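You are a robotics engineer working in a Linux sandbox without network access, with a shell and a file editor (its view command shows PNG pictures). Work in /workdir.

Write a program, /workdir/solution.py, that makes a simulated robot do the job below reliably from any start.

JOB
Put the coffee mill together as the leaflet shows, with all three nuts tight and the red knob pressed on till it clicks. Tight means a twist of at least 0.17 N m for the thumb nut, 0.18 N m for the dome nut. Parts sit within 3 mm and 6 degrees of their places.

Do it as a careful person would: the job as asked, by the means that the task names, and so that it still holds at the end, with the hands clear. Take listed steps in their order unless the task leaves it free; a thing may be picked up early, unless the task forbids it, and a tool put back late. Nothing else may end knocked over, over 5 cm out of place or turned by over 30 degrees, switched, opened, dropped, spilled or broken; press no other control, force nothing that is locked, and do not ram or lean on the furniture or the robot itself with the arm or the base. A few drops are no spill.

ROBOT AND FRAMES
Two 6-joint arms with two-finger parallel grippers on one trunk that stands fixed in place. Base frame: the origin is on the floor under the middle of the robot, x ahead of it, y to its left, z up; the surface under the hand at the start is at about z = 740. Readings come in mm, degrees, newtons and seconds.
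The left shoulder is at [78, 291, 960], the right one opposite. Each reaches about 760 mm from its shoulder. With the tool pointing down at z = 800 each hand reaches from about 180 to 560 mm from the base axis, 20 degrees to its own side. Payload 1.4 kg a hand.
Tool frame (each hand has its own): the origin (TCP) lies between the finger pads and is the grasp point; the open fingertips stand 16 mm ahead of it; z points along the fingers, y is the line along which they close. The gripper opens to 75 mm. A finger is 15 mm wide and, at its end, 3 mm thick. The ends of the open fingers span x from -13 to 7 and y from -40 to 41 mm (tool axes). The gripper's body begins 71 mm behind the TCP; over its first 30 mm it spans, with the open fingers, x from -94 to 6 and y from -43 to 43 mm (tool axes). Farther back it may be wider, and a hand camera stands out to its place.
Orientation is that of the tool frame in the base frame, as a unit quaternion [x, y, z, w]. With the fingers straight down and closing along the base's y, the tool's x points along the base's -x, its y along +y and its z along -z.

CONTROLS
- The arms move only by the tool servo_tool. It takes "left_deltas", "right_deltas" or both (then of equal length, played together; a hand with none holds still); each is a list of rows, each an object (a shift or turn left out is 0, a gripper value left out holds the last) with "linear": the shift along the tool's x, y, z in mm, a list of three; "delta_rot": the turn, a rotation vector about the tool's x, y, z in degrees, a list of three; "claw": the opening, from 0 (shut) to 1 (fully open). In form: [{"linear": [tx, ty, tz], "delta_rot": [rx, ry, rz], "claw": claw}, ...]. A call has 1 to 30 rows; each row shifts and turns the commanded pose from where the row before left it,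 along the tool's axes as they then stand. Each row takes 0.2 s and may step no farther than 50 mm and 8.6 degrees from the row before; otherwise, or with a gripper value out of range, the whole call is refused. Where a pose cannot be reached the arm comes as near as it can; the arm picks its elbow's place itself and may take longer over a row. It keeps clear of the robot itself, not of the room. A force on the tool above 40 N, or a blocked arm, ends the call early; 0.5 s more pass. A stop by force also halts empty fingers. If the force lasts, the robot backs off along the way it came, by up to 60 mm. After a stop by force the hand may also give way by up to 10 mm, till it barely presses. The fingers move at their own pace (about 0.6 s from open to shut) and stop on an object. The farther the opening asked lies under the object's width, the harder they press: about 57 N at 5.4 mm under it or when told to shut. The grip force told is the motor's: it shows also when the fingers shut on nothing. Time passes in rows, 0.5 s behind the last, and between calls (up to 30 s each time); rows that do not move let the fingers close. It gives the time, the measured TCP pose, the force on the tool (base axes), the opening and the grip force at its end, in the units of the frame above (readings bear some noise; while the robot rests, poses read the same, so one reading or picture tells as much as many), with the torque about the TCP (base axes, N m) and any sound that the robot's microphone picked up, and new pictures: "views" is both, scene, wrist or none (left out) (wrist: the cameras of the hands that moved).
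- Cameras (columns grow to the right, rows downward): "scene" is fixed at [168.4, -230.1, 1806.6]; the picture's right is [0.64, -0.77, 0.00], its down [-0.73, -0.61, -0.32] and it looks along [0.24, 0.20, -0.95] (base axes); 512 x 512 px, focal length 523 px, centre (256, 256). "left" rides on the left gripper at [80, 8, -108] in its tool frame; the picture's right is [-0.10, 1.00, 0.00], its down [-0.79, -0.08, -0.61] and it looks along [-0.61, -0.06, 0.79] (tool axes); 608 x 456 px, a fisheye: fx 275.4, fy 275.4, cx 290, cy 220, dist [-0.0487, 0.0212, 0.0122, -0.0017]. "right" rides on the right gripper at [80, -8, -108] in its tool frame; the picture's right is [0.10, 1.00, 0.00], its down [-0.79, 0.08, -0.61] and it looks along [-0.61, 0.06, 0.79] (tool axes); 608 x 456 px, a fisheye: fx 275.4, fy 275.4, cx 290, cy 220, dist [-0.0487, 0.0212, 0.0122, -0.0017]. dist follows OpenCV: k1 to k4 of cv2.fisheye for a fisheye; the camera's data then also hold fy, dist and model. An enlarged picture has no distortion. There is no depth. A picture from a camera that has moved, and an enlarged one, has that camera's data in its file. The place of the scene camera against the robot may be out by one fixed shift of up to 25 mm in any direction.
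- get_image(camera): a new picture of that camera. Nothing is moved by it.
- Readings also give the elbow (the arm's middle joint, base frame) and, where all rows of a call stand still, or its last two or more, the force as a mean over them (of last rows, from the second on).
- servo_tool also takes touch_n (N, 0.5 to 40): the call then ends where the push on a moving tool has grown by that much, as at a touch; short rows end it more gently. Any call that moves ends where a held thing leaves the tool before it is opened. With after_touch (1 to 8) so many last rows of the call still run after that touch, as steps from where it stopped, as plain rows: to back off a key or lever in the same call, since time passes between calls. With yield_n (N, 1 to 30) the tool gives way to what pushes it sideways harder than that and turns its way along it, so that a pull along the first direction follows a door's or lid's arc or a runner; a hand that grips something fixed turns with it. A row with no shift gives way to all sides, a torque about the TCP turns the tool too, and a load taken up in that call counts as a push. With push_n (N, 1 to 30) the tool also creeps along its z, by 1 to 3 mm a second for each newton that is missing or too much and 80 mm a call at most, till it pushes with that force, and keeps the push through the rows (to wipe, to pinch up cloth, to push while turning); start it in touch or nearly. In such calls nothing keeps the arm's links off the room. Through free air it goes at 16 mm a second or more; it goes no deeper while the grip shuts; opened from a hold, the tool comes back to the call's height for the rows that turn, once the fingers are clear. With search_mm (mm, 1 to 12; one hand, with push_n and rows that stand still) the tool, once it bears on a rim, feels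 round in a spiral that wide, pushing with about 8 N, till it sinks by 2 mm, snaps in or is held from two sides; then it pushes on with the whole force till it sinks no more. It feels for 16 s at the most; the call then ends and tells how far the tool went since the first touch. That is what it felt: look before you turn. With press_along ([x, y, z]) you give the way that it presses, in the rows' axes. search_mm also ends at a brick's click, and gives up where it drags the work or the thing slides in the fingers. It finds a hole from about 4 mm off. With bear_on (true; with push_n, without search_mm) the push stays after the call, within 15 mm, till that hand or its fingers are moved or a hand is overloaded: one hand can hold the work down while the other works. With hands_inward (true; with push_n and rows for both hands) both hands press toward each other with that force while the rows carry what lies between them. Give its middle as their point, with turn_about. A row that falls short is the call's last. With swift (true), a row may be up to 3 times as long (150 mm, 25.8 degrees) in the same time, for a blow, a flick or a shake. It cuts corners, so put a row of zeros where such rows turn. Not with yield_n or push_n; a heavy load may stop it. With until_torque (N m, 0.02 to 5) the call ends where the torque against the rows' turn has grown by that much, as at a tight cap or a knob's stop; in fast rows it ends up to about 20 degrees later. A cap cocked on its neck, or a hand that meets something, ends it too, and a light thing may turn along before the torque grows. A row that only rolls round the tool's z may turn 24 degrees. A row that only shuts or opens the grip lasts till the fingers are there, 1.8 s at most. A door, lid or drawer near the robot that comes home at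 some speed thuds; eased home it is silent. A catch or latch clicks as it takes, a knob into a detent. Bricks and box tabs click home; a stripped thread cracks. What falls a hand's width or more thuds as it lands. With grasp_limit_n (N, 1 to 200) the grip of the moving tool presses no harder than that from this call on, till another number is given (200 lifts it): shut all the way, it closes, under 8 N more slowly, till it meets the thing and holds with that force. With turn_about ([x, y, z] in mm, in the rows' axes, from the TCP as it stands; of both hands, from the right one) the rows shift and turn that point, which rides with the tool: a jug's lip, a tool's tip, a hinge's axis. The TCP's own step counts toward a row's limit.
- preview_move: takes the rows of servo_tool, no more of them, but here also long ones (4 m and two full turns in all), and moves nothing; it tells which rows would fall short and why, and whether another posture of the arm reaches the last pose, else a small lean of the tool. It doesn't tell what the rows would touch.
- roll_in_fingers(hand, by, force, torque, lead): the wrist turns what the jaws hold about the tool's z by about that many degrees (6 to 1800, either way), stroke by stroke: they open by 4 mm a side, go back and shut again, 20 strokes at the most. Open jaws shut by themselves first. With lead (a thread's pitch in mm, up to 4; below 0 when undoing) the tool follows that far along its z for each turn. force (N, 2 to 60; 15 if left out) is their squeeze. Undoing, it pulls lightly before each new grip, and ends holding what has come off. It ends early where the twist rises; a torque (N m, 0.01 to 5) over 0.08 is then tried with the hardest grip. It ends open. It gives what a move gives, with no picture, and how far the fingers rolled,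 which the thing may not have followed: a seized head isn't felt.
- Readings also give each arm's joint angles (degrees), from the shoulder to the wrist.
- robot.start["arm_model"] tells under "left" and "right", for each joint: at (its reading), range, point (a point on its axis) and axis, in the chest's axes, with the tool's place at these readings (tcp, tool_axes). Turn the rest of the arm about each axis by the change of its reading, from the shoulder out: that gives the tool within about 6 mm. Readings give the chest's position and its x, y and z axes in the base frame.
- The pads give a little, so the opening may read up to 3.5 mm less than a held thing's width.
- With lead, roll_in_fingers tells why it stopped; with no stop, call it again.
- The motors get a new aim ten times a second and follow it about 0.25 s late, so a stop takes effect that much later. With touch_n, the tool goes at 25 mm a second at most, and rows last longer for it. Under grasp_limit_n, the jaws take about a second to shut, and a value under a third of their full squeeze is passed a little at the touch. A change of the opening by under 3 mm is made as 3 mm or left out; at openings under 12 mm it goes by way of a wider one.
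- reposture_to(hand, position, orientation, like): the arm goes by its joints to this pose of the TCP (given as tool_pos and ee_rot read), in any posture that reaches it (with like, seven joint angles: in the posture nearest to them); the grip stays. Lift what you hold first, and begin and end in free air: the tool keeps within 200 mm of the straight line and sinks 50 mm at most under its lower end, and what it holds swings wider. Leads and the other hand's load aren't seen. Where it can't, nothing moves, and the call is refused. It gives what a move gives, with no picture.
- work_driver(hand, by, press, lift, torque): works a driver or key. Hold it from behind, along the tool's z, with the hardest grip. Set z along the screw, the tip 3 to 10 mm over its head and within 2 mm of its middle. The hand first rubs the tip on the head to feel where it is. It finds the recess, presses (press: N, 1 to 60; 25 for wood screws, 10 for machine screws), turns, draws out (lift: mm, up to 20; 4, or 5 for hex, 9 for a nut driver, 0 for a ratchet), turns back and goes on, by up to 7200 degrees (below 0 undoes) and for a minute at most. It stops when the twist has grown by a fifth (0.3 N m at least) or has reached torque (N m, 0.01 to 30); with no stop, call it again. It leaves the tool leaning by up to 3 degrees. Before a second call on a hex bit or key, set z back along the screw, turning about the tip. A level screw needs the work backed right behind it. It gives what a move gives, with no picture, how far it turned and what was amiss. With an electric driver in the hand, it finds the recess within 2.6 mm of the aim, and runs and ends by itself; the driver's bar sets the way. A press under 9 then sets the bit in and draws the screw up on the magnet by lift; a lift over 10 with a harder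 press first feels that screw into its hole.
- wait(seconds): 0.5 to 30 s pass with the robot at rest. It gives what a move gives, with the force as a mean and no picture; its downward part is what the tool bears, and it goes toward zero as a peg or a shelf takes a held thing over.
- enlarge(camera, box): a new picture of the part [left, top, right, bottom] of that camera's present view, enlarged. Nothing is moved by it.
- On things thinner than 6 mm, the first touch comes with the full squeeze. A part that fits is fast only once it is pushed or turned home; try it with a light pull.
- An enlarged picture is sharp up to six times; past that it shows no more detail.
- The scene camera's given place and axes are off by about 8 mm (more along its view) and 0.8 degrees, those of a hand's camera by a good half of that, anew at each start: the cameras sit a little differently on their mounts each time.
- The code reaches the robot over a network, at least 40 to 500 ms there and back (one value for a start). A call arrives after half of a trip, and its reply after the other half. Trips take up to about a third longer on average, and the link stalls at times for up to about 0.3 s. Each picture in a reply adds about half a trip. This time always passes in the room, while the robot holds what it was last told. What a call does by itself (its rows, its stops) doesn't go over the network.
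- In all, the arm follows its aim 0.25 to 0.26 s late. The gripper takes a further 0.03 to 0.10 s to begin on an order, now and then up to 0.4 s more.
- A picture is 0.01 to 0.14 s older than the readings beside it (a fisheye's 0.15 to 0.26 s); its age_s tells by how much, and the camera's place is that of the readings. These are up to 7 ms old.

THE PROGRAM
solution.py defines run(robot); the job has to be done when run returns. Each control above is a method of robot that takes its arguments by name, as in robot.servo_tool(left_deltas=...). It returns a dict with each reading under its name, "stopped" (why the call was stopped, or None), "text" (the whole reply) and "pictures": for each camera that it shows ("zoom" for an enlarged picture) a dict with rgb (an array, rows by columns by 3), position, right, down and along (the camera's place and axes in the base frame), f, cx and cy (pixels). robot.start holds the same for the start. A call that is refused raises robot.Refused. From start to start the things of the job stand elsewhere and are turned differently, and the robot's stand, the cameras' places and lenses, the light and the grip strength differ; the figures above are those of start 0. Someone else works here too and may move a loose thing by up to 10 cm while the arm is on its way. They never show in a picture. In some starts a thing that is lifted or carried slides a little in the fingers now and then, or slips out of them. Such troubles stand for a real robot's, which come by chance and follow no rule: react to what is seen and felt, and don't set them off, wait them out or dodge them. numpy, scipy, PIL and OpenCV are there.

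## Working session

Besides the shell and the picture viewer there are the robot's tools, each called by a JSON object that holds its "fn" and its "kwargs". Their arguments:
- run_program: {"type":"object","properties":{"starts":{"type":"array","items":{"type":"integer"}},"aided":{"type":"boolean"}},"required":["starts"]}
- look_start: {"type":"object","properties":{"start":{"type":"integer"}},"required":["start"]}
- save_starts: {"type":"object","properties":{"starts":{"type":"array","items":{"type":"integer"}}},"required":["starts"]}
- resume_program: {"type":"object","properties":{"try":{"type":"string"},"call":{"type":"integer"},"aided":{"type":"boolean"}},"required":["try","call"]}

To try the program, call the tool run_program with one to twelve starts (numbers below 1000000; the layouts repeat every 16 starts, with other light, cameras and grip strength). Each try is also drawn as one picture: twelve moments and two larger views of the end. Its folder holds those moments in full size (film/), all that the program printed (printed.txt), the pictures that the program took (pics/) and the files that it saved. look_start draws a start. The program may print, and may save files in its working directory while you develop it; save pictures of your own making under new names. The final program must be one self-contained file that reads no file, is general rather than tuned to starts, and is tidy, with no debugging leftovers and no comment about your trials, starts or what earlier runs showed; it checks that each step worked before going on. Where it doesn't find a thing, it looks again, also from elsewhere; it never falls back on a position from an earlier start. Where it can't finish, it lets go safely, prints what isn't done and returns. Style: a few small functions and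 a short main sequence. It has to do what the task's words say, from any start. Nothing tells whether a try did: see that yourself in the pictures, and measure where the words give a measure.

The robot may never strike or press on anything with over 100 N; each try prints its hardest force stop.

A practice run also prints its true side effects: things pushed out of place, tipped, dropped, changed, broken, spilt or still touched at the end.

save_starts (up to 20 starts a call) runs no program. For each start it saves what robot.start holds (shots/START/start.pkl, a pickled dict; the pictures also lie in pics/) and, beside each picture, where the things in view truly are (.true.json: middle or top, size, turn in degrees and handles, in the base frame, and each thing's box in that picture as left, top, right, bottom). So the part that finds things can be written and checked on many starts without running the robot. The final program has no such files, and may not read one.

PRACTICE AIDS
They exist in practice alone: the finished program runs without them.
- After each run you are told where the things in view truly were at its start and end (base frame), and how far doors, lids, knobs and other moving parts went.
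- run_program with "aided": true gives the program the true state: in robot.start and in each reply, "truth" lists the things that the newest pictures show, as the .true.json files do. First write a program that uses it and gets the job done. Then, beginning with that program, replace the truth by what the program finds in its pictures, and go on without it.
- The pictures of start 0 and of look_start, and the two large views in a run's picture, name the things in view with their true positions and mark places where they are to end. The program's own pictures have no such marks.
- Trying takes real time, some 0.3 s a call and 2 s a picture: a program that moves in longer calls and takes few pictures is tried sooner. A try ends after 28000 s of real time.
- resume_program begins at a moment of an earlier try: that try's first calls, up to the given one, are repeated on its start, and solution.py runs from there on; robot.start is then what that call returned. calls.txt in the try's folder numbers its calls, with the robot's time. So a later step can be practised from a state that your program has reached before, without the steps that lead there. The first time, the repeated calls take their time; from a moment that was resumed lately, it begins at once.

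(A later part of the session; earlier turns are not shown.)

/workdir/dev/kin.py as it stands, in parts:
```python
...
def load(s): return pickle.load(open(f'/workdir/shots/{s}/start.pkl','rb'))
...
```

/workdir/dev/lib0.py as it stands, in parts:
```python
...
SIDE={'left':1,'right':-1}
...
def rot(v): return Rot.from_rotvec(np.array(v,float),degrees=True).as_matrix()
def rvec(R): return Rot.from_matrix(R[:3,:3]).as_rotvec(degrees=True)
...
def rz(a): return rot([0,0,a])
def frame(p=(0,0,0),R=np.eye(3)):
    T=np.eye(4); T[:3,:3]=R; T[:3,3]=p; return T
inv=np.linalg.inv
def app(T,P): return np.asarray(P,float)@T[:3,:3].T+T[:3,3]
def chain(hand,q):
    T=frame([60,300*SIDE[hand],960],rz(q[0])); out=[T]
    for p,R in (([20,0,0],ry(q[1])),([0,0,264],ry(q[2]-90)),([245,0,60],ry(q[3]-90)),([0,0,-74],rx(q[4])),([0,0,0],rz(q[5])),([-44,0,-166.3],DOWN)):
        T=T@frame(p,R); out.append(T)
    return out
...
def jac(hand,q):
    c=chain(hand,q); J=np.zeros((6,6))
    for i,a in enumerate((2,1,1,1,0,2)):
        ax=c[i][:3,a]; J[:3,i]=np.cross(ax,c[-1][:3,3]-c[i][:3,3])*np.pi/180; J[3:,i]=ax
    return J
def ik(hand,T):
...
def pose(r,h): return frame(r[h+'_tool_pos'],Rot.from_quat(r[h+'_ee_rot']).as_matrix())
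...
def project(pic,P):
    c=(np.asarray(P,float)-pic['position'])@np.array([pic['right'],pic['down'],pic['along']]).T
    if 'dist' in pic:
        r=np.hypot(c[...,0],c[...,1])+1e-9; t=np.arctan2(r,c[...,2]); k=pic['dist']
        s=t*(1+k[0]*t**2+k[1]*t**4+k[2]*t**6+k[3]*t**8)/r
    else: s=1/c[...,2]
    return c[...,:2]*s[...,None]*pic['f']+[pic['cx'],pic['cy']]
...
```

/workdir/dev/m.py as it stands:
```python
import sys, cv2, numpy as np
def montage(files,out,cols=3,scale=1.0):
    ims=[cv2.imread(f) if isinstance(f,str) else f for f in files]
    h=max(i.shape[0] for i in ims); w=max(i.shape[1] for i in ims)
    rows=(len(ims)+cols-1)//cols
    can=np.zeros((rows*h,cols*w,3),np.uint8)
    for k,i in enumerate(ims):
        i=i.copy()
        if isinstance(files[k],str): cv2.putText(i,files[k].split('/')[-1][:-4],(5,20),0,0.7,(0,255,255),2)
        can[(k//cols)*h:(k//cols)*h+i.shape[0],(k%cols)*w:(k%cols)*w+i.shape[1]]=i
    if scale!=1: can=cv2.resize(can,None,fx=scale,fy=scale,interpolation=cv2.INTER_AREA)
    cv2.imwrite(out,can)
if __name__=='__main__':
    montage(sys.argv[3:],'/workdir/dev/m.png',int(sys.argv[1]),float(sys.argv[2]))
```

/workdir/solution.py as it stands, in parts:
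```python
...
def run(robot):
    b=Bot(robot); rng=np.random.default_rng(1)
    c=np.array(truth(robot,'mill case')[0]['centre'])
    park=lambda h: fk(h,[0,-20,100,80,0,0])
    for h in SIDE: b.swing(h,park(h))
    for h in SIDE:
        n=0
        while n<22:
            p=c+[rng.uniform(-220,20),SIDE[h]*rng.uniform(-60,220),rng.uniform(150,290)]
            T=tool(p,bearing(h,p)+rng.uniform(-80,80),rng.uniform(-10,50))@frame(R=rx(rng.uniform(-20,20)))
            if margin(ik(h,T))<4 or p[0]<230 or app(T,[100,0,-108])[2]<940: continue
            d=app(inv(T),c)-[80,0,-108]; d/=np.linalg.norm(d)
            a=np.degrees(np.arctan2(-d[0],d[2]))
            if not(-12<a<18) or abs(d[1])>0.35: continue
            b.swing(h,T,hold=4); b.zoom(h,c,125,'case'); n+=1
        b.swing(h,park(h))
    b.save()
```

```bash
cd /workdir/dev; cat > t.py <<'EOF'
from lib0 import *
for s in (0,1,8):
  L=pickle.load(open(f'../runs/006_start{s}/log.pkl','rb'))
  for h in SIDE:
    E=[];D=[];TAU=[];Q=[]
    prev=None
    for hh,cmd,r in L['log']:
        if hh!=h: continue
        qc=ik(h,cmd); q=ik(h,pose(r,h))
        F=np.r_[r.get(h+'_mean force',r[h+'_contact_force']),r[h+'_ft_torque']]
        J=jac(h,q); tau=J[:3].T@F[:3]*180/np.pi/1000+J[3:].T@F[3:]
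        if prev is not None and h+'_mean force' in r: E.append(qc-q); D.append(qc-prev); TAU.append(tau); Q.append(q)
        prev=qc
    E,D,TAU=map(np.array,(E,D,TAU))
    print(s,h)
    for j in range(6):
        p=D[:,j]>2; n=D[:,j]<-2
        A=np.c_[E[:,j],np.ones(len(E))]; k=np.linalg.lstsq(A,TAU[:,j],rcond=None)[0]
        print('  j',j,'pos %.2f±%.2f neg %.2f±%.2f'%(E[p,j].mean(),E[p,j].std(),E[n,j].mean(),E[n,j].std()),' k=%.3f Nm/deg off %.2f res %.3f'%(k[0],k[1],(A@k-TAU[:,j]).std()))
EOF
python3 t.py
```

```text
0 left
  j 0 pos 0.23±0.11 neg -0.41±0.13  k=-1.148 Nm/deg off 0.18 res 0.587
  j 1 pos 1.15±0.23 neg -1.19±0.22  k=0.812 Nm/deg off 0.33 res 0.936
  j 2 pos 0.71±0.22 neg -1.52±0.35  k=-2.145 Nm/deg off -0.35 res 1.087
  j 3 pos 1.16±0.26 neg -0.79±0.18  k=1.178 Nm/deg off 0.42 res 1.607
  j 4 pos 0.83±0.17 neg -0.71±0.17  k=0.003 Nm/deg off 0.06 res 0.121
  j 5 pos 0.74±0.12 neg -0.63±0.18  k=-0.266 Nm/deg off -0.04 res 0.203
0 right
  j 0 pos 0.24±0.12 neg -0.37±0.18  k=-0.325 Nm/deg off -0.10 res 0.477
  j 1 pos 0.94±0.45 neg -1.14±0.23  k=0.843 Nm/deg off 0.30 res 0.691
  j 2 pos 0.65±0.29 neg -1.41±0.29  k=-2.296 Nm/deg off -0.48 res 0.938
  j 3 pos 0.94±0.23 neg -0.66±0.41  k=1.257 Nm/deg off 0.01 res 1.663
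  j 4 pos 0.87±0.27 neg -0.76±0.12  k=-0.008 Nm/deg off 0.01 res 0.133
  j 5 pos 0.64±0.11 neg -0.44±0.15  k=-0.115 Nm/deg off 0.10 res 0.168
1 left
  j 0 pos 0.36±0.18 neg -0.31±0.12  k=-0.796 Nm/deg off 0.06 res 0.341
  j 1 pos 0.64±0.23 neg -0.90±0.21  k=0.404 Nm/deg off 0.19 res 0.677
  j 2 pos 0.97±0.22 neg -0.87±0.25  k=-1.895 Nm/deg off 0.45 res 0.621
  j 3 pos 0.40±0.18 neg -0.90±0.20  k=1.042 Nm/deg off 0.53 res 0.851
  j 4 pos 0.75±0.22 neg -0.90±0.23  k=0.114 Nm/deg off -0.01 res 0.156
  j 5 pos 0.48±0.19 neg -0.62±0.22  k=-0.212 Nm/deg off -0.06 res 0.120
1 right
  j 0 pos 1.55±0.40 neg 1.13±0.70  k=-0.186 Nm/deg off 0.07 res 0.486
  j 1 pos 2.50±0.90 neg -0.32±0.81  k=0.458 Nm/deg off -0.38 res 0.937
  j 2 pos 1.07±1.42 neg -2.26±1.11  k=-0.986 Nm/deg off -0.42 res 1.559
  j 3 pos 0.33±1.31 neg -1.79±1.20  k=0.606 Nm/deg off 0.49 res 1.693
  j 4 pos -0.04±0.43 neg -1.33±0.36  k=0.009 Nm/deg off -0.01 res 0.171
  j 5 pos -1.11±0.82 neg -2.33±0.83  k=-0.067 Nm/deg off -0.02 res 0.212
8 left
  j 0 pos 0.35±0.16 neg -0.40±0.22  k=-0.493 Nm/deg off 0.18 res 0.507
  j 1 pos 1.05±0.32 neg -1.14±0.45  k=0.696 Nm/deg off 0.45 res 0.770
  j 2 pos 0.67±0.46 neg -0.98±0.54  k=-2.043 Nm/deg off -0.06 res 1.419
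  j 3 pos 1.07±0.40 neg -0.73±0.38  k=0.610 Nm/deg off 0.26 res 1.837
  j 4 pos 0.86±0.21 neg -0.84±0.17  k=-0.018 Nm/deg off 0.05 res 0.105
  j 5 pos 0.64±0.16 neg -0.51±0.15  k=-0.126 Nm/deg off -0.01 res 0.210
8 right
  j 0 pos 0.39±0.14 neg -0.45±0.14  k=-0.743 Nm/deg off -0.07 res 0.292
  j 1 pos 0.80±0.14 neg -0.75±0.31  k=0.484 Nm/deg off 0.26 res 0.722
  j 2 pos 0.79±0.22 neg -0.88±0.39  k=-2.026 Nm/deg off 0.26 res 0.772
  j 3 pos 0.61±0.30 neg -0.83±0.15  k=1.153 Nm/deg off 0.72 res 0.884
  j 4 pos 0.77±0.27 neg -0.84±0.13  k=0.085 Nm/deg off -0.01 res 0.197
  j 5 pos 0.62±0.13 neg -0.61±0.17  k=-0.135 Nm/deg off -0.03 res 0.135
```

```bash
cd /workdir/dev; cat > t.py <<'EOF'
from lib0 import *
L=pickle.load(open(f'../runs/006_start1/log.pkl','rb'))
base=set(L['start'])
for i,(h,cmd,r) in enumerate(L['log']):
    ex={k:v for k,v in r.items() if k not in base and 'mean' not in k and 'allow' not in k}
    if ex: print(i,h,ex, ik(h,cmd), ik(h,cmd)-ik(h,pose(r,h)))
    elif h=='right' and i<34: print(i, ik(h,cmd), ik(h,cmd)-ik(h,pose(r,h)))
for s in (0,8):
  L=pickle.load(open(f'../runs/006_start{s}/log.pkl','rb'))
  for h in SIDE:
    X=[];Y=[]
    for hh,cmd,r in L['log']:
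        if hh!=h or h+'_mean force' not in r: continue
        qc=ik(h,cmd); q=ik(h,pose(r,h)); J=jac(h,q); Jv=J[:3]*180/np.pi/1000; Jw=J[3:]
        X.append((Jv,Jw,qc-q)); Y.append(np.r_[r[h+'_mean force'],r[h+'_ft_torque']])
    Y=np.array(Y)
    for name,f in (('pinv',lambda Jv,Jw:np.linalg.pinv(Jv.T)),('full',lambda Jv,Jw:inv(np.r_[Jv,Jw].T)[:3]),('damp',lambda Jv,Jw:(np.linalg.solve(np.r_[Jv,Jw]@np.r_[Jv,Jw].T+0.01*np.eye(6),np.r_[Jv,Jw]))[:3])):
        A=np.vstack([np.c_[f(Jv,Jw)*e,f(Jv,Jw)] for Jv,Jw,e in X]); y=Y[:,:3].ravel(); k=np.linalg.lstsq(A,y,rcond=None)[0]
        print(s,h,name,k,'res',(A@k-y).std().round(2),y.std().round(2))
EOF
python3 t.py
```

```text
1 [  0. -20. 100.  80.   0.   0.] [-0.36 -0.4   0.62 -0.78  0.54  1.43]
26 [ 63.89  -0.72 105.73  29.78 -21.72 -24.13] [ 0.7   0.79  0.96 -1.2  -1.14 -0.59]
27 [ 43.01  -7.9  105.73  49.55   7.82  31.91] [-0.4  -0.65  0.27  1.11  0.25  0.59]
28 right {'right hand out of reach, approached as far as the arm can': 'row 16 (row 16: the arm would meet the other arm; short by 11.0 mm and 1.0 degrees)'} [65.27 47.8  44.37 63.39 -3.96  0.65] [ 1.19  3.21 -3.58  1.43 -1.14 -2.05]
29 [ 64.66  -2.58 104.71  49.47  -4.53  30.58] [ 1.57  0.66  0.82 -2.   -1.56 -1.58]
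30 [61.18 28.18 77.5  43.44  9.59 48.82] [ 0.58  2.72 -2.1  -1.25 -0.06 -0.68]
31 [ 65.3   -1.88  91.7   61.78 -12.95   0.25] [ 2.12  0.65  0.5   0.51 -1.41 -2.48]
32 [ 55.06  -0.72  88.21  66.46 -10.84 -61.1 ] [ 1.53  1.42 -0.74  0.17 -0.67 -2.55]
33 [ 29.74  -5.16 106.47  61.84  41.69  48.81] [ 1.74 -1.78  3.28 -4.32  0.17 -2.88]
0 left pinv [-0.99 -0.21 -3.74 -0.28  0.74 -3.61  1.33  0.22 -0.79  0.32 -3.74 -3.21] res 2.38 5.4
0 left full [-0.95 -0.76 -0.49 -0.03 -0.17 -0.04 -0.15  0.17  0.06  0.18  0.23 -0.2 ] res 1.86 5.4
0 left damp [-0.93 -1.15 -1.3  -0.33 -0.13 -0.22  2.69  0.05 -0.01  0.03  1.91  2.04] res 1.98 5.4
0 right pinv [-1.   -0.28 -3.87 -0.28  0.    7.15 -0.71  1.48 -2.74  2.58  1.45  0.92] res 2.14 5.05
0 right full [-0.47 -0.58 -0.53 -0.01 -0.14 -0.04  0.21 -0.06 -0.51 -0.14  0.28  0.06] res 1.93 5.05
0 right damp [-0.91 -1.24 -1.31 -0.28 -0.16 -0.07 -3.33  0.96  0.78  0.99 -1.64 -2.89] res 2.0 5.05
8 left pinv [-0.36 -0.2  -3.85 -0.69  0.89  4.48  0.11  2.04 -3.06  3.39 -0.66 -4.46] res 2.52 4.99
8 left full [-0.62 -0.89 -0.35  0.08  0.01 -0.16  0.43  0.07  0.13  0.11  0.41  0.3 ] res 2.26 4.99
8 left damp [-0.68 -1.18 -1.19 -0.03 -0.14 -0.22  0.56 -0.01  0.21  0.04  0.63  0.3 ] res 2.23 4.99
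8 right pinv [-1.02 -0.43 -3.26  0.07  0.08 -2.25 -0.07  0.08  0.44 -0.05 -0.27 -1.56] res 1.5 3.59
8 right full [-0.56 -0.78 -0.77 -0.13 -0.1   0.01  0.65 -0.41 -0.35 -0.44  0.21  0.66] res 0.93 3.59
8 right damp [-0.72 -1.11 -1.24 -0.3  -0.29  0.    1.05 -0.6  -0.39 -0.71  0.15  1.11] res 0.99 3.59
```

```bash
cd /workdir/dev
cat > vis0.py <<'EOF'
from lib0 import *
from scipy.spatial import ConvexHull
from scipy.ndimage import map_coordinates
def unit(v): return v/(np.linalg.norm(v,axis=-1,keepdims=True)+1e-12)
class Shape:
    def __init__(s,step=2.0): s.solids=[]; s.cones=[]; s.pts=np.zeros((0,3)); s.dirs=np.zeros((0,3)); s.step=step; s.tags=[]; s.ctags=[]
    def solid(s,P):
        s.solids.append(np.unique(ConvexHull(P).equations.round(5),axis=0)); return s
    def edge(s,P,D,tag): s.pts=np.r_[s.pts,P]; s.dirs=np.r_[s.dirs,D]; s.tags+=[tag]*len(P); return s
    def line(s,*corners):
        for a,b in zip(np.array(corners[:-1],float),np.array(corners[1:],float)):
            n=int(np.linalg.norm(b-a)/s.step+0.637)+1; t=(np.arange(n)[:,None]+.5)/n
            s.edge(a+t*(b-a),np.tile(unit(b-a),(n,1)),f'L{a.round(1)}{b.round(1)}')
        return s
    def ring(s,r,z,at=(0,0),arc=(0,360)):
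        n=max(8,int(r*np.radians(arc[1]-arc[0])/s.step+.637)); a=np.radians(arc[0]+(np.arange(n)+.5)/n*(arc[1]-arc[0]))
        return s.edge(np.c_[at[0]+r*np.cos(a),at[1]+r*np.sin(a),z+0*a],np.c_[-np.sin(a),np.cos(a),0*a],f'R{r:.1f},{z:.1f}')
    def rect(s,x0,x1,y0,y1,z): return s.line([x0,y0,z],[x1,y0,z],[x1,y1,z],[x0,y1,z],[x0,y0,z])
    def box(s,x0,x1,y0,y1,z0,z1,edges=True):
        s.solid([[x,y,z] for x in(x0,x1) for y in(y0,y1) for z in(z0,z1)])
        if edges:
            s.rect(x0,x1,y0,y1,z0).rect(x0,x1,y0,y1,z1)
            for x in(x0,x1):
                for y in(y0,y1): s.line([x,y,z0],[x,y,z1])
        return s
    def turned(s,*profile,at=(0,0),edges=True):
        a=np.radians(np.arange(0,360,15))
        s.solid(np.vstack([np.c_[at[0]+r*np.cos(a),at[1]+r*np.sin(a),z+0*a] for r,z in profile]))
        if edges:
            for (r0,z0),(r1,z1) in zip(profile,profile[1:]): s.cones.append((np.r_[at,z0],np.r_[at,z1],r0,r1,s.step))
        return s
    def add(s,o,T=np.eye(4)):
        s.solids+=[e@inv(T) for e in o.solids]; s.cones+=[(app(T,a),app(T,b),*rest) for a,b,*rest in o.cones]
        s.pts=np.r_[s.pts,app(T,o.pts)]; s.dirs=np.r_[s.dirs,o.dirs@T[:3,:3].T]; s.tags+=o.tags; return s
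    def outline(s,eye):
        P,D=[s.pts],[s.dirs]
        for a,b,r0,r1,step in s.cones:
            L=np.linalg.norm(b-a); w=(b-a)/L; h=(eye-a)@w; u=eye-a-h*w; rho=np.linalg.norm(u); u=u/rho
            c=np.clip((r0+(r1-r0)/L*h)/rho,-1,1); n=int(L/step+.637)+1; t=(np.arange(n)[:,None]+.5)/n
            for sg in(1,-1):
                e=c*u+sg*np.sqrt(1-c*c)*np.cross(w,u); p,q=a+r0*e,b+r1*e
                P.append(p+t*(q-p)); D.append(np.tile(unit(q-p)*(abs(c)<1),(n,1)))
        return np.vstack(P),np.vstack(D)
def hidden(P,eye,solids):
    out=np.zeros(len(P),bool)
    for e in solids:
        depth=-(P@e[:,:3].T+e[:,3])-0.06; rate=(eye-P)@e[:,:3].T; t=depth/np.where(abs(rate)<1e-9,1e-9,rate)
        out|=np.maximum(np.where(rate<0,t,0).max(1),0)<np.where(rate>=0,t,1).min(1)
    return out
class View:
    def __init__(s,pic,C=None,blockers=()):
        s.pic=pic; s.f=pic['f']; s.c=np.array([pic['cx'],pic['cy']])-.5; s.k=pic.get('dist')
        s.C=frame(pic['position'],Rot.from_matrix(np.array([pic['right'],pic['down'],pic['along']]).T).as_matrix()) if C is None else C
        s.img=cv2.GaussianBlur(np.log(pic['rgb'].astype(np.float32)+20),(0,0),1.0); s.blockers=list(blockers); s.maps={}
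    def pixel(s,c):
        if s.k is None: return c[...,:2]/np.maximum(c[...,2:],1e-3)*s.f+s.c
        r=np.linalg.norm(c[...,:2],axis=-1,keepdims=True)+1e-9; t=np.arctan2(r,c[...,2:])
        return c[...,:2]/r*t*(1+t*t*np.polyval(s.k[::-1],t*t))*s.f+s.c
    def project(s,P): return s.pixel(app(inv(s.C),P))
    def ray(s,u):
        x=(np.asarray(u,float)-s.c)/s.f
        if s.k is not None:
            d=np.linalg.norm(x,axis=-1,keepdims=True)+1e-9; t=d
            for _ in range(8): t=d/(1+t*t*np.polyval(s.k[::-1],t*t))
            return np.concatenate([x/d*np.sin(t),np.cos(t)],-1)@s.C[:3,:3].T
        return unit(np.concatenate([x,np.ones_like(x[...,:1])],-1))@s.C[:3,:3].T
    def edges(s,shape,T,others=(),index=False):
        M=inv(s.C)@T; eye=inv(M)[:3,3]; P,D=shape.outline(eye); c=app(M,P)
        u=s.pixel(c); d=s.pixel(c+.1*D@M[:3,:3].T)-u; H,W=s.img.shape[:2]
        k=np.flatnonzero((c[:,2]>10)&(u>4).all(1)&(u<[W-5,H-5]).all(1)&(np.linalg.norm(d,axis=1)>.02*s.f/np.linalg.norm(c,axis=1)))
        k=k[~hidden(P[k],eye,shape.solids+[e@T for e in others]+[e@M for e in s.blockers])]
        n=unit(d[k])@[[0,1],[-1,0]]
        return (P[k],u[k],n,k) if index else (P[k],u[k],n)
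    def probe(s,u,n,reach):
        o=np.arange(-reach-1,reach+2,dtype=float); t=n@[[0,1],[-1,0]]; prof=0
        for side in(-2,0,2):
            g=(u[:,None]+o[:,None]*n[:,None]+side*t[:,None]).astype(np.float32)
            prof=prof+cv2.remap(s.img,g[...,0],g[...,1],cv2.INTER_CUBIC,borderMode=cv2.BORDER_REPLICATE)/3
        return np.linalg.norm(prof[:,2:]-prof[:,:-2],axis=2)/2
    def match(s,u,n,width):
        reach=int(2*width)+2; g=s.probe(u,n,reach); o=np.arange(-reach+1,reach)
        a,b,c=g[:,:-2],g[:,1:-1],g[:,2:]
        k=(np.where((b>=a)&(b>c),np.minimum(b,.1)**.7*np.exp(-.5*(o/width)**2),0)).argmax(1); i=np.arange(len(u))
        a,b,c=a[i,k],b[i,k],c[i,k]; peak=(b>=a)&(b>c)
        return o[k]+np.where(peak,.5*(a-c)/np.minimum(a-2*b+c,-1e-6),0),peak*np.clip((b-.008)/.03,0,1)
    def grain(s,scale):
        if scale not in s.maps:
            im=cv2.resize(s.img,None,fx=1/scale,fy=1/scale,interpolation=cv2.INTER_AREA)
            gx,gy=cv2.Sobel(im,-1,1,0)/8,cv2.Sobel(im,-1,0,1)/8
            xx,yy,xy=(gx*gx).sum(2),(gy*gy).sum(2),(gx*gy).sum(2)
            s.maps[scale]=cv2.GaussianBlur(np.dstack([xx-yy,2*xy])/(xx+yy+.03**2)[...,None],(0,0),.8)
        return s.maps[scale]
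    def sweep(s,u,n,reach,scale):
        r=int(reach/scale)+1; G=np.pad(s.grain(scale),((r,r),(r,r),(0,0))); acc=np.zeros((2*r+1,2*r+1),np.float32)
        for (x,y),w in zip(((u+.5)/scale).astype(int),np.c_[n[:,0]**2-n[:,1]**2,2*n[:,0]*n[:,1]].astype(np.float32)):
            g=G[y:y+2*r+1,x:x+2*r+1]
            if g.shape[:2]==acc.shape: acc+=g[...,0]*w[0]+g[...,1]*w[1]
        y,x=np.unravel_index(acc.argmax(),acc.shape)
        return acc[y,x]/max(len(u),30),(np.array([x,y])-r)*scale
def twist(x): return frame(x[:3],rot(x[3:]))
def refine(views,shape,T,sigma,widths=(6,4,3,2,1.5,1.5),others=(),about=None,T0=None):
    A=np.eye(4) if about is None else frame(about); T0=T if T0 is None else T0; sigma=np.array(sigma,float)
    for width in widths:
        D=inv(T0@A)@T@A; x0=np.r_[D[:3,3],rvec(D)]; Js,es,ws=[],[],[]
        for v in views:
            P,u,n=v.edges(shape,T,others)
            if not len(P): continue
            e,w=v.match(u,n,width)
            Js.append(np.stack([((v.project(app(T@A@twist(d*.01)@inv(A),P))-u)*n).sum(1)/.01 for d in np.eye(6)],1)); es.append(e); ws.append(w)
        if not Js: return T,0,None
        J,e,w=np.vstack(Js),np.concatenate(es),np.concatenate(ws); x=np.zeros(6)
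        for _ in range(6):
            k=w/(1+((e-J@x)/(.5*width))**2)**2/(4+width**2); H=J.T@(J*k[:,None])+np.diag(1/sigma**2)
            x=np.linalg.solve(H,J.T@(k*e)-x0/sigma**2)
        T=T@A@twist(x)@inv(A)
    return T,np.mean(w*np.exp(-.5*((e-J@x)/1.5)**2)),H
def draw(v,shape,T,others=(),im=None,col=None):
    if im is None: im=(255*(v.pic['rgb'][:,:,::-1]/255.)**.7).astype(np.uint8).copy()
    P,u,n=v.edges(shape,T,others)
    if len(u):
        e,w=v.match(u,n,2)
        for p,ee,ww in zip(u,e,w): cv2.circle(im,tuple((p*16).astype(int)),12,col or((0,255,0) if abs(ee)<1.5 and ww>.3 else(255,0,255)),-1,cv2.LINE_AA,4)
    return im
EOF
cat > t.py <<'EOF'
from vis0 import *
from m import montage
import time
def case(p):
    s=Shape(4)
    s.box(-70,70,-70,70,0,p['pl'],False).rect(-69.5,69.5,-69.5,69.5,p['pl']-.5).box(-p['b'],p['b'],-p['b'],p['b'],p['pl'],p['u']).box(-p['t'],p['t'],-p['t'],p['t'],p['u'],100)
    s.line([-p['ow'],-p['b'],p['pl']],[-p['ow'],-p['b'],p['oh']],[p['ow'],-p['b'],p['oh']],[p['ow'],-p['b'],p['pl']])
    s.step=2; s.ring(p['d'],100).ring(p['pk'],100,arc=(18,162)).ring(p['pk'],100,arc=(198,342))
    for g in(1,-1):
        s.line([g*22,-p['sw'],100],[g*p['sl'],-p['sw'],100],[g*p['sl'],p['sw'],100],[g*22,p['sw'],100])
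        s.turned((2.5,100),(2.5,111),at=(g*p['st'],g*p['st']))
    return s
P0=dict(pl=10,b=62,u=88,t=66,ow=44,oh=53,d=39,pk=21.8,sw=5,sl=26.5,st=48)
def find(v,S,T):
    best=(-1,)
    c=app(T,[0,0,70]); ax=unit(c-v.C[:3,3])
    for roll in(-4,-2,0,2,4):
        M=frame(c)@frame(R=rot(ax*roll))@frame(-c)@T
        P,u,n=v.edges(S,M); sc,d=v.sweep(u,n,v.f*.16,4)
        if sc>best[0]:
            r=v.ray(v.project(c)+d); w=np.cross(ax,r); R=rot(unit(w)*np.degrees(np.arcsin(np.linalg.norm(w))))
            best=(sc,frame(v.C[:3,3])@frame(R=R)@frame(-v.C[:3,3])@M)
    return best
if __name__=='__main__':
  S=case(P0); out={}; ims=[]
  for s in (0,1,8):
    L=pickle.load(open(f'../runs/006_start{s}/log.pkl','rb')); t=[t for t in L['start']['truth'] if t['name']=='mill case'][0]
    T=frame([*t['centre'][:2],740],rz(t['yaw'])); out[s]=[]; t0=time.time()
    for i,sh in enumerate(L['shots']):
        v=View(sh['pic']); sc,M=find(v,S,T); M,q,H=refine([v],S,M,[20,20,20,5,5,5],(10,8,6,4,3,2,2,1.5,1.5),about=(0,0,70))
        out[s].append((M,q,T))
        if i%11==0: ims.append(draw(v,S,M))
    print(s,np.array([o[1] for o in out[s]]),time.time()-t0)
  pickle.dump(out,open('casefits.pkl','wb')); montage(ims[:6],'m.png',3,1)
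EOF
cp t.py casefit.py; python3 casefit.py
```

```text
0 [0.85 0.78 0.76 0.82 0.85 0.81 0.8  0.81 0.79 0.79 0.81 0.85 0.8  0.85 0.82 0.83 0.85 0.82 0.85 0.84 0.85 0.84 0.84 0.81 0.82 0.84 0.79 0.83 0.84 0.8  0.82 0.88 0.86 0.85 0.8  0.85 0.77 0.78 0.86
 0.77 0.82 0.79 0.8  0.86] 3.8413326740264893
1 [0.86 0.83 0.82 0.84 0.92 0.47 0.84 0.77 0.8  0.84 0.87 0.82 0.85 0.9  0.86 0.84 0.85 0.84 0.8  0.86 0.89 0.88 0.79 0.84 0.83 0.86 0.85 0.86 0.82 0.76 0.86 0.81 0.84 0.81 0.86 0.84 0.83 0.82 0.87
 0.85 0.84 0.85 0.86 0.82] 3.7839059829711914
8 [0.86 0.8  0.79 0.81 0.83 0.81 0.81 0.81 0.83 0.83 0.81 0.78 0.77 0.83 0.82 0.69 0.64 0.81 0.82 0.8  0.81 0.76 0.81 0.81 0.78 0.8  0.82 0.86 0.82 0.85 0.79 0.83 0.8  0.82 0.9  0.86 0.83 0.81 0.81
 0.81 0.82 0.83 0.8  0.82] 3.843076705932617
```

View /workdir/dev/m.png

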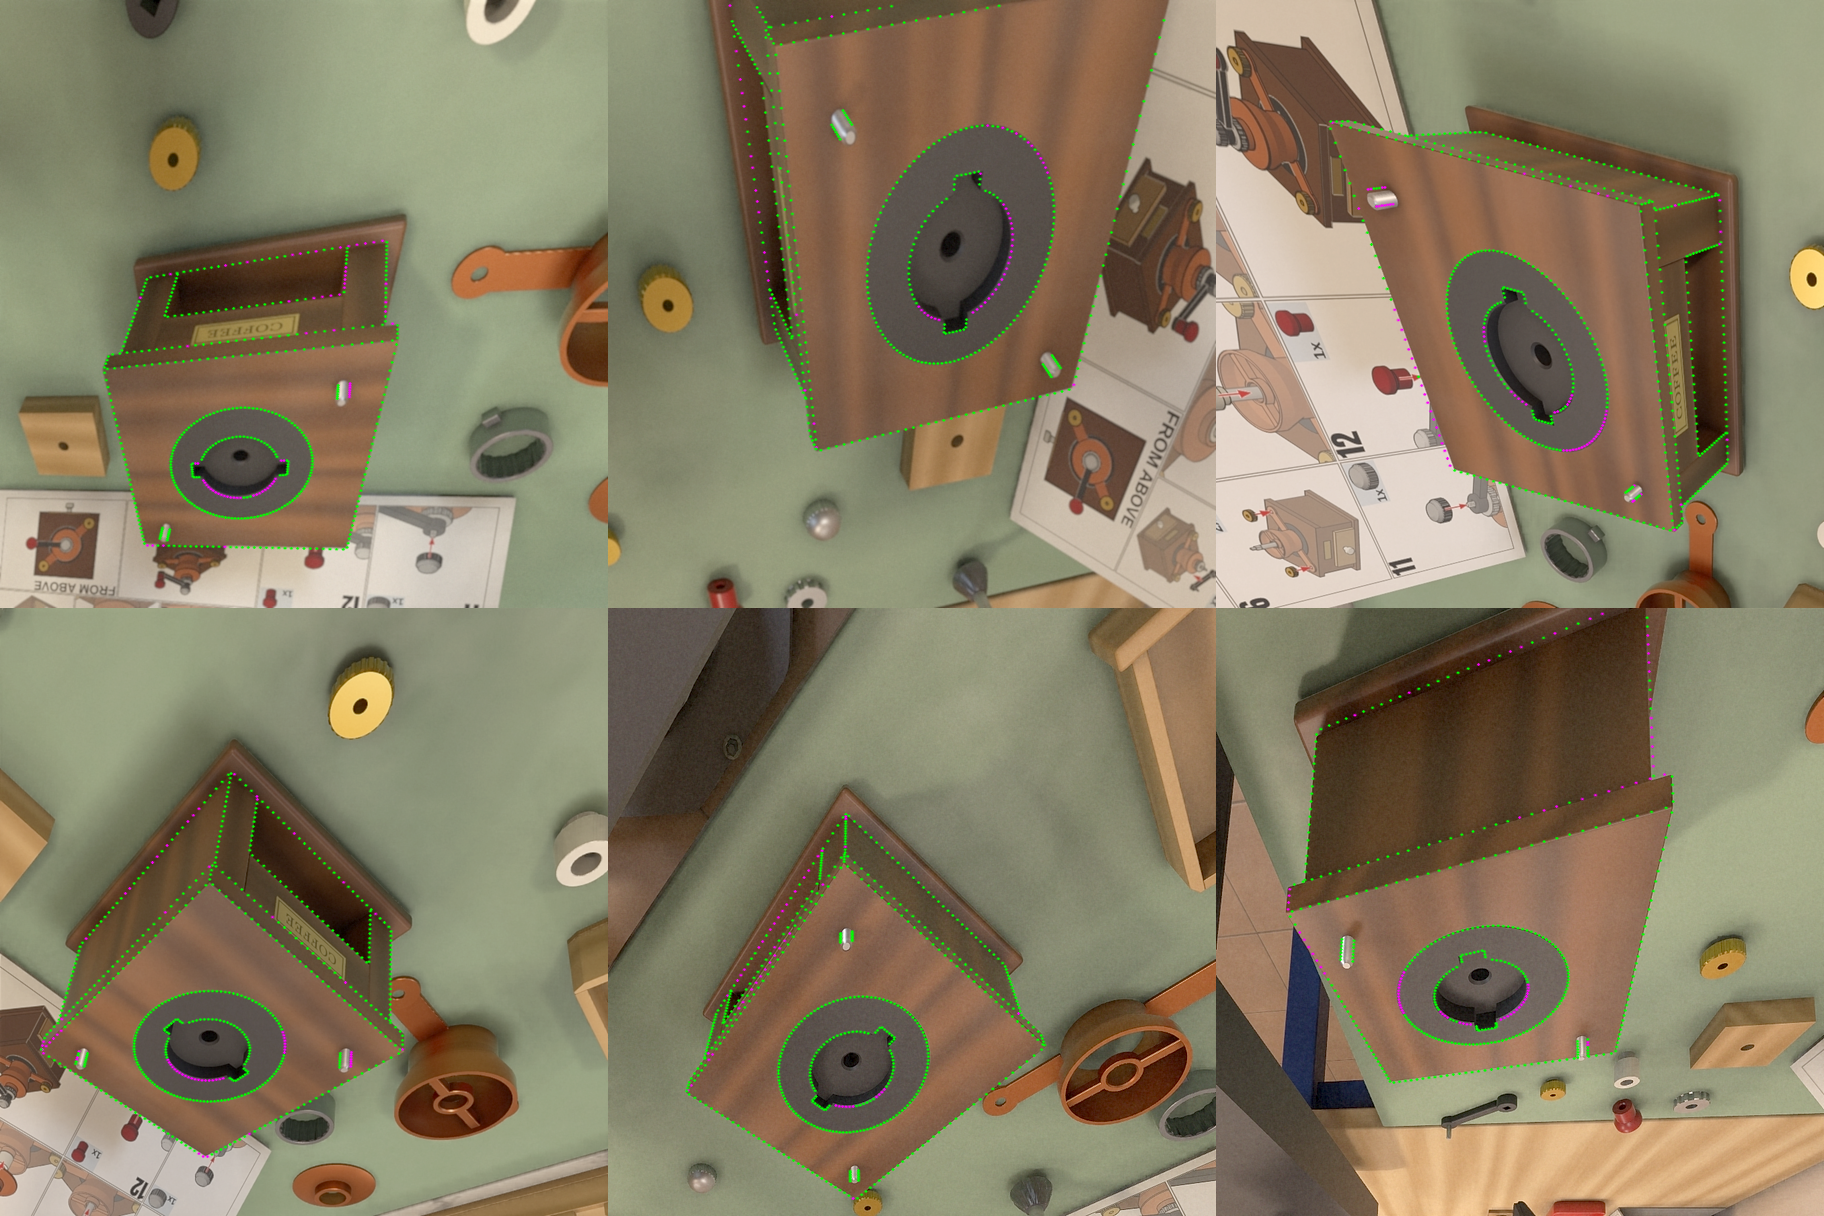

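```bash
cd /workdir/dev; cat > dimfit.py <<'EOF'
from vis0 import *
def dimfit(build,p,fixed,items,sigma=(20,20,20,5,5,5),widths=(3,2,1.5,1.2,1.2),psig=1.0):
    """items: list of [view,T] (or [view,T,sigma]); refines p and every T"""
    p=dict(p); p0=dict(p); keys=[k for k in p if k not in fixed]
    for width in widths:
        S=build(p); Sd=[build({**p,k:p[k]+.002}) for k in keys]
        Hp=np.eye(len(keys))/psig**2; gp=np.array([p0[k]-p[k] for k in keys])/psig**2; keep=[]; res=[]
        for it in items:
            v,T=it[:2]; sg=np.array(it[2] if len(it)>2 else sigma,float)
            P,u,n,idx=v.edges(S,T,index=True)
            if len(P)<10: keep.append(None); continue
            e,w=v.match(u,n,width); eye=app(inv(T),v.C[:3,3])
            J=np.stack([((v.project(app(T@twist(d*.01),P))-u)*n).sum(1)/.01 for d in np.eye(6)],1)
            Jp=np.stack([((v.project(app(T,s.outline(eye)[0][idx]))-u)*n).sum(1)/.002 for s in Sd],1)
            k=w/(1+(e/(.7*width))**2)**2/4
            A=J.T@(J*k[:,None])+np.diag(1/sg**2); B=J.T@(Jp*k[:,None]); a=J.T@(k*e)
            Hp+=Jp.T@(Jp*k[:,None])-B.T@np.linalg.solve(A,B); gp+=Jp.T@(k*e)-B.T@np.linalg.solve(A,a); keep.append((A,B,a)); res.append(np.median(abs(e[w>.3])))
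        dp=np.linalg.solve(Hp,gp)
        for k,d in zip(keys,dp): p[k]+=d
        for it,kk in zip(items,keep):
            if kk: it[1]=it[1]@twist(np.linalg.solve(kk[0],kk[2]-kk[1]@dp))
    print(' '.join(f'{k}={p[k]:.2f}±{s:.2f}' for k,s in zip(keys,np.sqrt(np.diag(inv(Hp))))),'| res %.2f'%np.mean(res))
    return p
EOF
cat > t.py <<'EOF'
from dimfit import *
def case(p):
    s=Shape(4)
    s.box(-69,69,-69,69,p['z0'],p['pl'],False).box(-p['b'],p['b'],-p['b'],p['b'],p['pl'],p['u']).box(-p['t'],p['t'],-p['t'],p['t'],p['u'],100)
    s.rect(-p['pw'],p['pw'],-p['pw'],p['pw'],p['z0'])
    s.line([-p['ow'],-p['b'],p['pl']],[-p['ow'],-p['b'],p['oh']],[p['ow'],-p['b'],p['oh']],[p['ow'],-p['b'],p['pl']])
    s.step=2; s.ring(p['d'],p['dz']).ring(p['pk'],p['pz'],arc=(18,162)).ring(p['pk'],p['pz'],arc=(198,342)).ring(p['hr'],p['hz'])
    for g in(1,-1):
        s.line([g*22,-p['sw'],100],[g*p['sl'],-p['sw'],100],[g*p['sl'],p['sw'],100],[g*22,p['sw'],100])
        s.turned((p['sr'],100),(p['sr'],111),at=(g*p['st'],g*p['st']))
    return s
P0=dict(pl=10,b=62,u=88,t=66,ow=44,oh=53,d=39,dz=100,pk=21.2,pz=99.2,sw=5,sl=26.5,st=48,sr=2.5,pw=69.5,z0=0.7,hr=4.3,hz=100.1)
F=pickle.load(open('casefits.pkl','rb')); items=[]; Ls={}
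for s in F:
    Ls[s]=L=pickle.load(open(f'../runs/006_start{s}/log.pkl','rb'))
    items+=[[View(sh['pic']),f[0]] for sh,f in zip(L['shots'],F[s])]
p=dimfit(case,P0,['t','hr','hz'],items,widths=(3,2,2,1.5,1.2,1.2))
for o in (0,.25,.75,1):
    it=[[View(v.pic),T] for v,T in items[::3]]
    for v,T in it: v.c=v.c+.5-o
    dimfit(case,p,list(p)[1:],it,widths=(1.2,1.2))
S=case(p); i=0
for s in F:
    for k in range(44):
        M,q,H=refine([items[i][0]],S,items[i][1],[20,20,20,5,5,5],(1.5,1.2),about=(0,0,70)); F[s][k]=(M,q,F[s][k][2]); i+=1
pickle.dump(F,open('casefits2.pkl','wb'))
EOF
python3 t.py
cat > armerr.py <<'EOF'
from vis0 import *
from scipy.optimize import least_squares
F=pickle.load(open('casefits2.pkl','rb'))
def grav(h,q):
    c=chain(h,q); m=[(1,[0,0,132],1.2),(2,[120,0,50],1.0),(3,[20,0,-40],.45),(4,[0,0,-10],.4),(5,[0,0,-70],.7)]
    out=np.zeros(6)
    for i,a in enumerate((2,1,1,1,0,2)):
        for k,p,w in m:
            if k>=i: out[i]+=np.cross(app(c[k],p)-c[i][:3,3],[0,0,-9.81e-3*w])@c[i][:3,a]
    return out
def data(s,h):
    L=pickle.load(open(f'../runs/006_start{s}/log.pkl','rb')); D=[]
    cmds={r['clock']:(c,i) for i,(hh,c,r) in enumerate(L['log'])}
    for sh,(M,qual,T) in zip(L['shots'],F[s]):
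        if sh['hand']!=h or qual<.7: continue
        Tt=pose(sh['r'],h); v=View(sh['pic']); q=ik(h,Tt); c,i=cmds[sh['r']['clock']]
        D.append(dict(q=q,X=inv(Tt)@v.C,cam_case=inv(v.C)@M,T=T,g=grav(h,q),sg=np.tanh((ik(h,c)-q)/.3),dq=q-ik(h,L['log'][i-1][1]) if L['log'][i-1][0]==h else q*0))
    return D
def model(h,d,x,use):
    q=d['q']+x[:6]
    if 'g' in use: q=q+x[18:24]*d['g']
    if 'b' in use: q=q+x[24:30]*d['sg']
    if 's' in use: q=q+x[30:36]*(d['q']-[0,20,90,60,0,0])/50
    return fk(h,q)@d['X']@twist(x[6:12])
if __name__=='__main__':
  for s in F:
    for h in SIDE:
        D=data(s,h); print(s,h,len(D))
        for use in ('none','','g','gb','gbs'):
            def f(x,prior=True):
                o=[]
                for d in D:
                    E=inv(d['T']@twist(x[12:18])@frame([0,0,70]))@model(h,d,x,use)@d['cam_case']@frame([0,0,70]); o.append(np.r_[E[:3,3],rvec(E)*3])
                o=np.array(o)
                return np.r_[o.ravel(),x[:6]/5,x[6:12]/[5,5,5,1,1,1],x[12:18]/[.4,.4,.1,.02,.02,.4],x[18:]/2] if prior else o
            x=np.zeros(36) if use=='none' else least_squares(f,np.zeros(36),loss='soft_l1').x
            o=f(x,False); print('  %4s'%use,'rms',np.sqrt((o**2).mean(0))/[1,1,1,3,3,3], *(() if use not in('gb',) else ('\n      off',x[:6],'cam',x[6:12],'\n      g',x[18:24],'b',x[24:30])))
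EOF
python3 armerr.py
```

```text
pl=12.21±0.07 b=61.32±0.02 u=88.68±0.03 ow=43.67±0.04 oh=54.35±0.06 d=39.27±0.00 dz=100.17±0.02 pk=21.20±1.00 pz=99.20±1.00 sw=5.40±0.03 sl=26.50±0.03 st=47.37±0.02 sr=2.37±0.02 pw=69.19±0.05 z0=1.78±0.13 | res 0.27
pl=12.52±0.11 | res 0.30
pl=12.47±0.11 | res 0.26
pl=12.29±0.12 | res 0.25
pl=12.15±0.12 | res 0.29
0 left 22
  none rms [8.19 6.97 5.61 0.61 2.38 1.72]
       rms [1.29 1.04 1.73 0.29 0.28 0.21]
     g rms [1.2  0.88 1.03 0.34 0.28 0.21]
    gb rms [0.63 0.48 1.1  0.32 0.28 0.15] 
      off [ 0.1  -1.39  4.56 -2.31 -1.45  1.98] cam [ 1.23 -1.6  -4.84 -0.05  0.07 -0.16] 
      g [ 0.    0.07 -0.49  0.36  0.91 -0.  ] b [-0.24  0.05 -0.   -0.03 -0.06 -0.11]
   gbs rms [0.47 0.46 1.02 0.29 0.28 0.15]
0 right 22
  none rms [7.17 3.75 4.49 0.69 0.58 0.68]
       rms [1.52 1.   1.39 0.36 0.36 0.2 ]
     g rms [1.28 0.69 1.09 0.31 0.33 0.17]
    gb rms [0.99 0.59 1.02 0.28 0.3  0.15] 
      off [-0.4  -0.93  2.68 -1.61  1.37  0.3 ] cam [ 5.13 -4.26 -1.52  0.11 -0.18 -0.56] 
      g [-0.    0.08 -0.37  0.95 -0.28 -0.  ] b [-0.21 -0.08 -0.07 -0.05 -0.11 -0.11]
   gbs rms [0.67 0.42 0.88 0.32 0.3  0.16]
1 left 21
  none rms [ 7.98  5.94 12.24  1.7   1.37  0.54]
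       rms [1.84 1.39 0.85 0.26 0.26 0.19]
     g rms [1.89 1.13 0.86 0.22 0.26 0.19]
    gb rms [1.77 1.03 0.85 0.21 0.26 0.11] 
      off [ 1.34  0.36 -1.78  1.45 -0.66 -0.9 ] cam [-1.59 -4.39  7.54  0.25 -0.53 -0.04] 
      g [ 0.    0.05  0.29  0.15  0.19 -0.  ] b [-0.2  -0.09 -0.09 -0.07 -0.06 -0.08]
   gbs rms [1.4  0.79 0.7  0.2  0.28 0.23]
1 right 22
  none rms [4.81 3.72 3.6  0.82 1.15 2.23]
       rms [2.06 1.27 1.01 0.21 0.24 0.33]
     g rms [1.72 1.06 0.64 0.22 0.16 0.32]
    gb rms [1.64 1.11 0.63 0.21 0.15 0.32] 
      off [ 1.04 -1.63  2.34 -1.73 -1.45 -2.66] cam [-0.52 -2.86 -0.94 -0.11  0.02  0.23] 
      g [-0.    0.11 -0.22  0.69  0.68  0.  ] b [-0.12  0.02 -0.02 -0.06  0.01 -0.14]
   gbs rms [1.04 1.01 0.56 0.25 0.17 0.24]
8 left 20
  none rms [ 6.19 10.52  6.44  3.16  0.75  2.07]
       rms [1.48 2.08 1.17 0.27 0.26 0.15]
     g rms [1.49 2.06 1.1  0.31 0.2  0.16]
    gb rms [1.22 1.84 1.08 0.28 0.24 0.12] 
      off [ 0.43  1.4   2.14  1.35  0.47 -3.04] cam [-3.92  1.52 -0.8   0.06 -0.21  0.42] 
      g [-0.   -0.04 -0.59  0.84  0.06 -0.  ] b [-0.26  0.03  0.03 -0.06 -0.15 -0.06]
   gbs rms [0.64 0.82 0.95 0.31 0.3  0.27]
8 right 22
  none rms [10.69 11.   11.85  2.42  3.56  3.15]
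       rms [1.32 2.27 1.2  0.41 0.38 0.24]
     g rms [0.81 1.9  1.12 0.37 0.31 0.25]
    gb rms [0.77 1.52 1.01 0.42 0.31 0.15] 
      off [-1.95 -0.32  0.92  1.23  2.25 -3.78] cam [ 0.83 -2.83  5.08  0.12  0.1   0.19] 
      g [-0.    0.06 -0.12  0.84 -0.54  0.  ] b [-0.24 -0.04 -0.06 -0.05 -0.16 -0.14]
   gbs rms [0.65 1.16 0.86 0.46 0.33 0.22]
```

```bash
cd /workdir/dev; cat > t.py <<'EOF'
from dimfit import *
def case(p):
    s=Shape(4)
    s.box(-69,69,-69,69,p['z0'],p['pl'],False).box(-p['b'],p['b'],-p['b'],p['b'],p['pl'],p['u']).box(-p['t'],p['t'],-p['t'],p['t'],p['u'],100)
    s.rect(-p['pw'],p['pw'],-p['pw'],p['pw'],p['z0'])
    s.line([-p['ow'],-p['b'],p['pl']],[-p['ow'],-p['b'],p['oh']],[p['ow'],-p['b'],p['oh']],[p['ow'],-p['b'],p['pl']])
    s.step=2; s.ring(p['d'],p['dz'])
    for g in(1,-1):
        s.line([g*22,-p['sw'],100],[g*p['sl'],-p['sw'],100],[g*p['sl'],p['sw'],100],[g*22,p['sw'],100])
        s.turned((p['sr'],100),(p['sr'],111),at=(g*p['st'],g*p['st']))
    return s
P0=dict(pl=12.2,b=61.3,u=88.7,t=66,ow=43.67,oh=54.35,d=39.27,dz=100.17,sw=5.4,sl=26.5,st=47.37,sr=2.37,pw=69.2,z0=1.8)
F=pickle.load(open('casefits2.pkl','rb')); S=case(P0)
for s in F:
  L=pickle.load(open(f'../runs/006_start{s}/log.pkl','rb'))
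  for h in SIDE:
    items=[[View(sh['pic']),f[0]] for sh,f in zip(L['shots'],F[s]) if sh['hand']==h and f[1]>.7]
    tot=np.zeros(5)
    for rep in range(3):
        Hp=np.eye(5)*1e-6; gp=np.zeros(5); keep=[]; res=[]
        for v,T in items:
            P,u,n=v.edges(S,T); e,w=v.match(u,n,1.5); x=(u-v.c)/v.f
            J=np.stack([((v.project(app(T@twist(d*.01),P))-u)*n).sum(1)/.01 for d in np.eye(6)],1)
            r2=(x*x).sum(1)
            Jp=np.c_[(x*n).sum(1),n,(x*n).sum(1)*r2,x[:,1]*n[:,1]]*v.f
            e=e-Jp@tot
            k=w/(1+(e/1.)**2)**2
            A=J.T@(J*k[:,None]); B=J.T@(Jp*k[:,None]); a=J.T@(k*e)
            Hp+=Jp.T@(Jp*k[:,None])-B.T@np.linalg.solve(A,B); gp+=Jp.T@(k*e)-B.T@np.linalg.solve(A,a); keep.append((A,B,a)); res.append(np.median(abs(e[w>.3])))
        dp=np.linalg.solve(Hp,gp); tot+=dp
        for it,kk in zip(items,keep): it[1]=it[1]@twist(np.linalg.solve(kk[0],kk[2]-kk[1]@dp))
    print(s,h,'f%, cx%, cy%, k%, aspect%',tot*100,np.sqrt(np.diag(inv(Hp)))*50,np.mean(res).round(3))
EOF
python3 t.py
```

```text
0 left f%, cx%, cy%, k%, aspect% [-0.96  0.05 -0.2  -0.19 -0.05] [0.07 0.02 0.12 0.05 0.06] 0.298
0 right f%, cx%, cy%, k%, aspect% [-0.37 -0.07 -0.18 -0.04 -0.12] [0.05 0.02 0.08 0.03 0.04] 0.262
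1 left f%, cx%, cy%, k%, aspect% [-0.1  -0.04  0.14 -0.03 -0.16] [0.05 0.02 0.09 0.03 0.04] 0.205
1 right f%, cx%, cy%, k%, aspect% [-0.4  -0.   -0.03 -0.04 -0.06] [0.06 0.02 0.08 0.03 0.04] 0.265
8 left f%, cx%, cy%, k%, aspect% [-0.22 -0.07 -0.25  0.07 -0.22] [0.06 0.02 0.07 0.03 0.04] 0.225
8 right f%, cx%, cy%, k%, aspect% [-0.75  0.09  0.6  -0.3  -0.07] [0.1  0.04 0.15 0.07 0.06] 0.947
```

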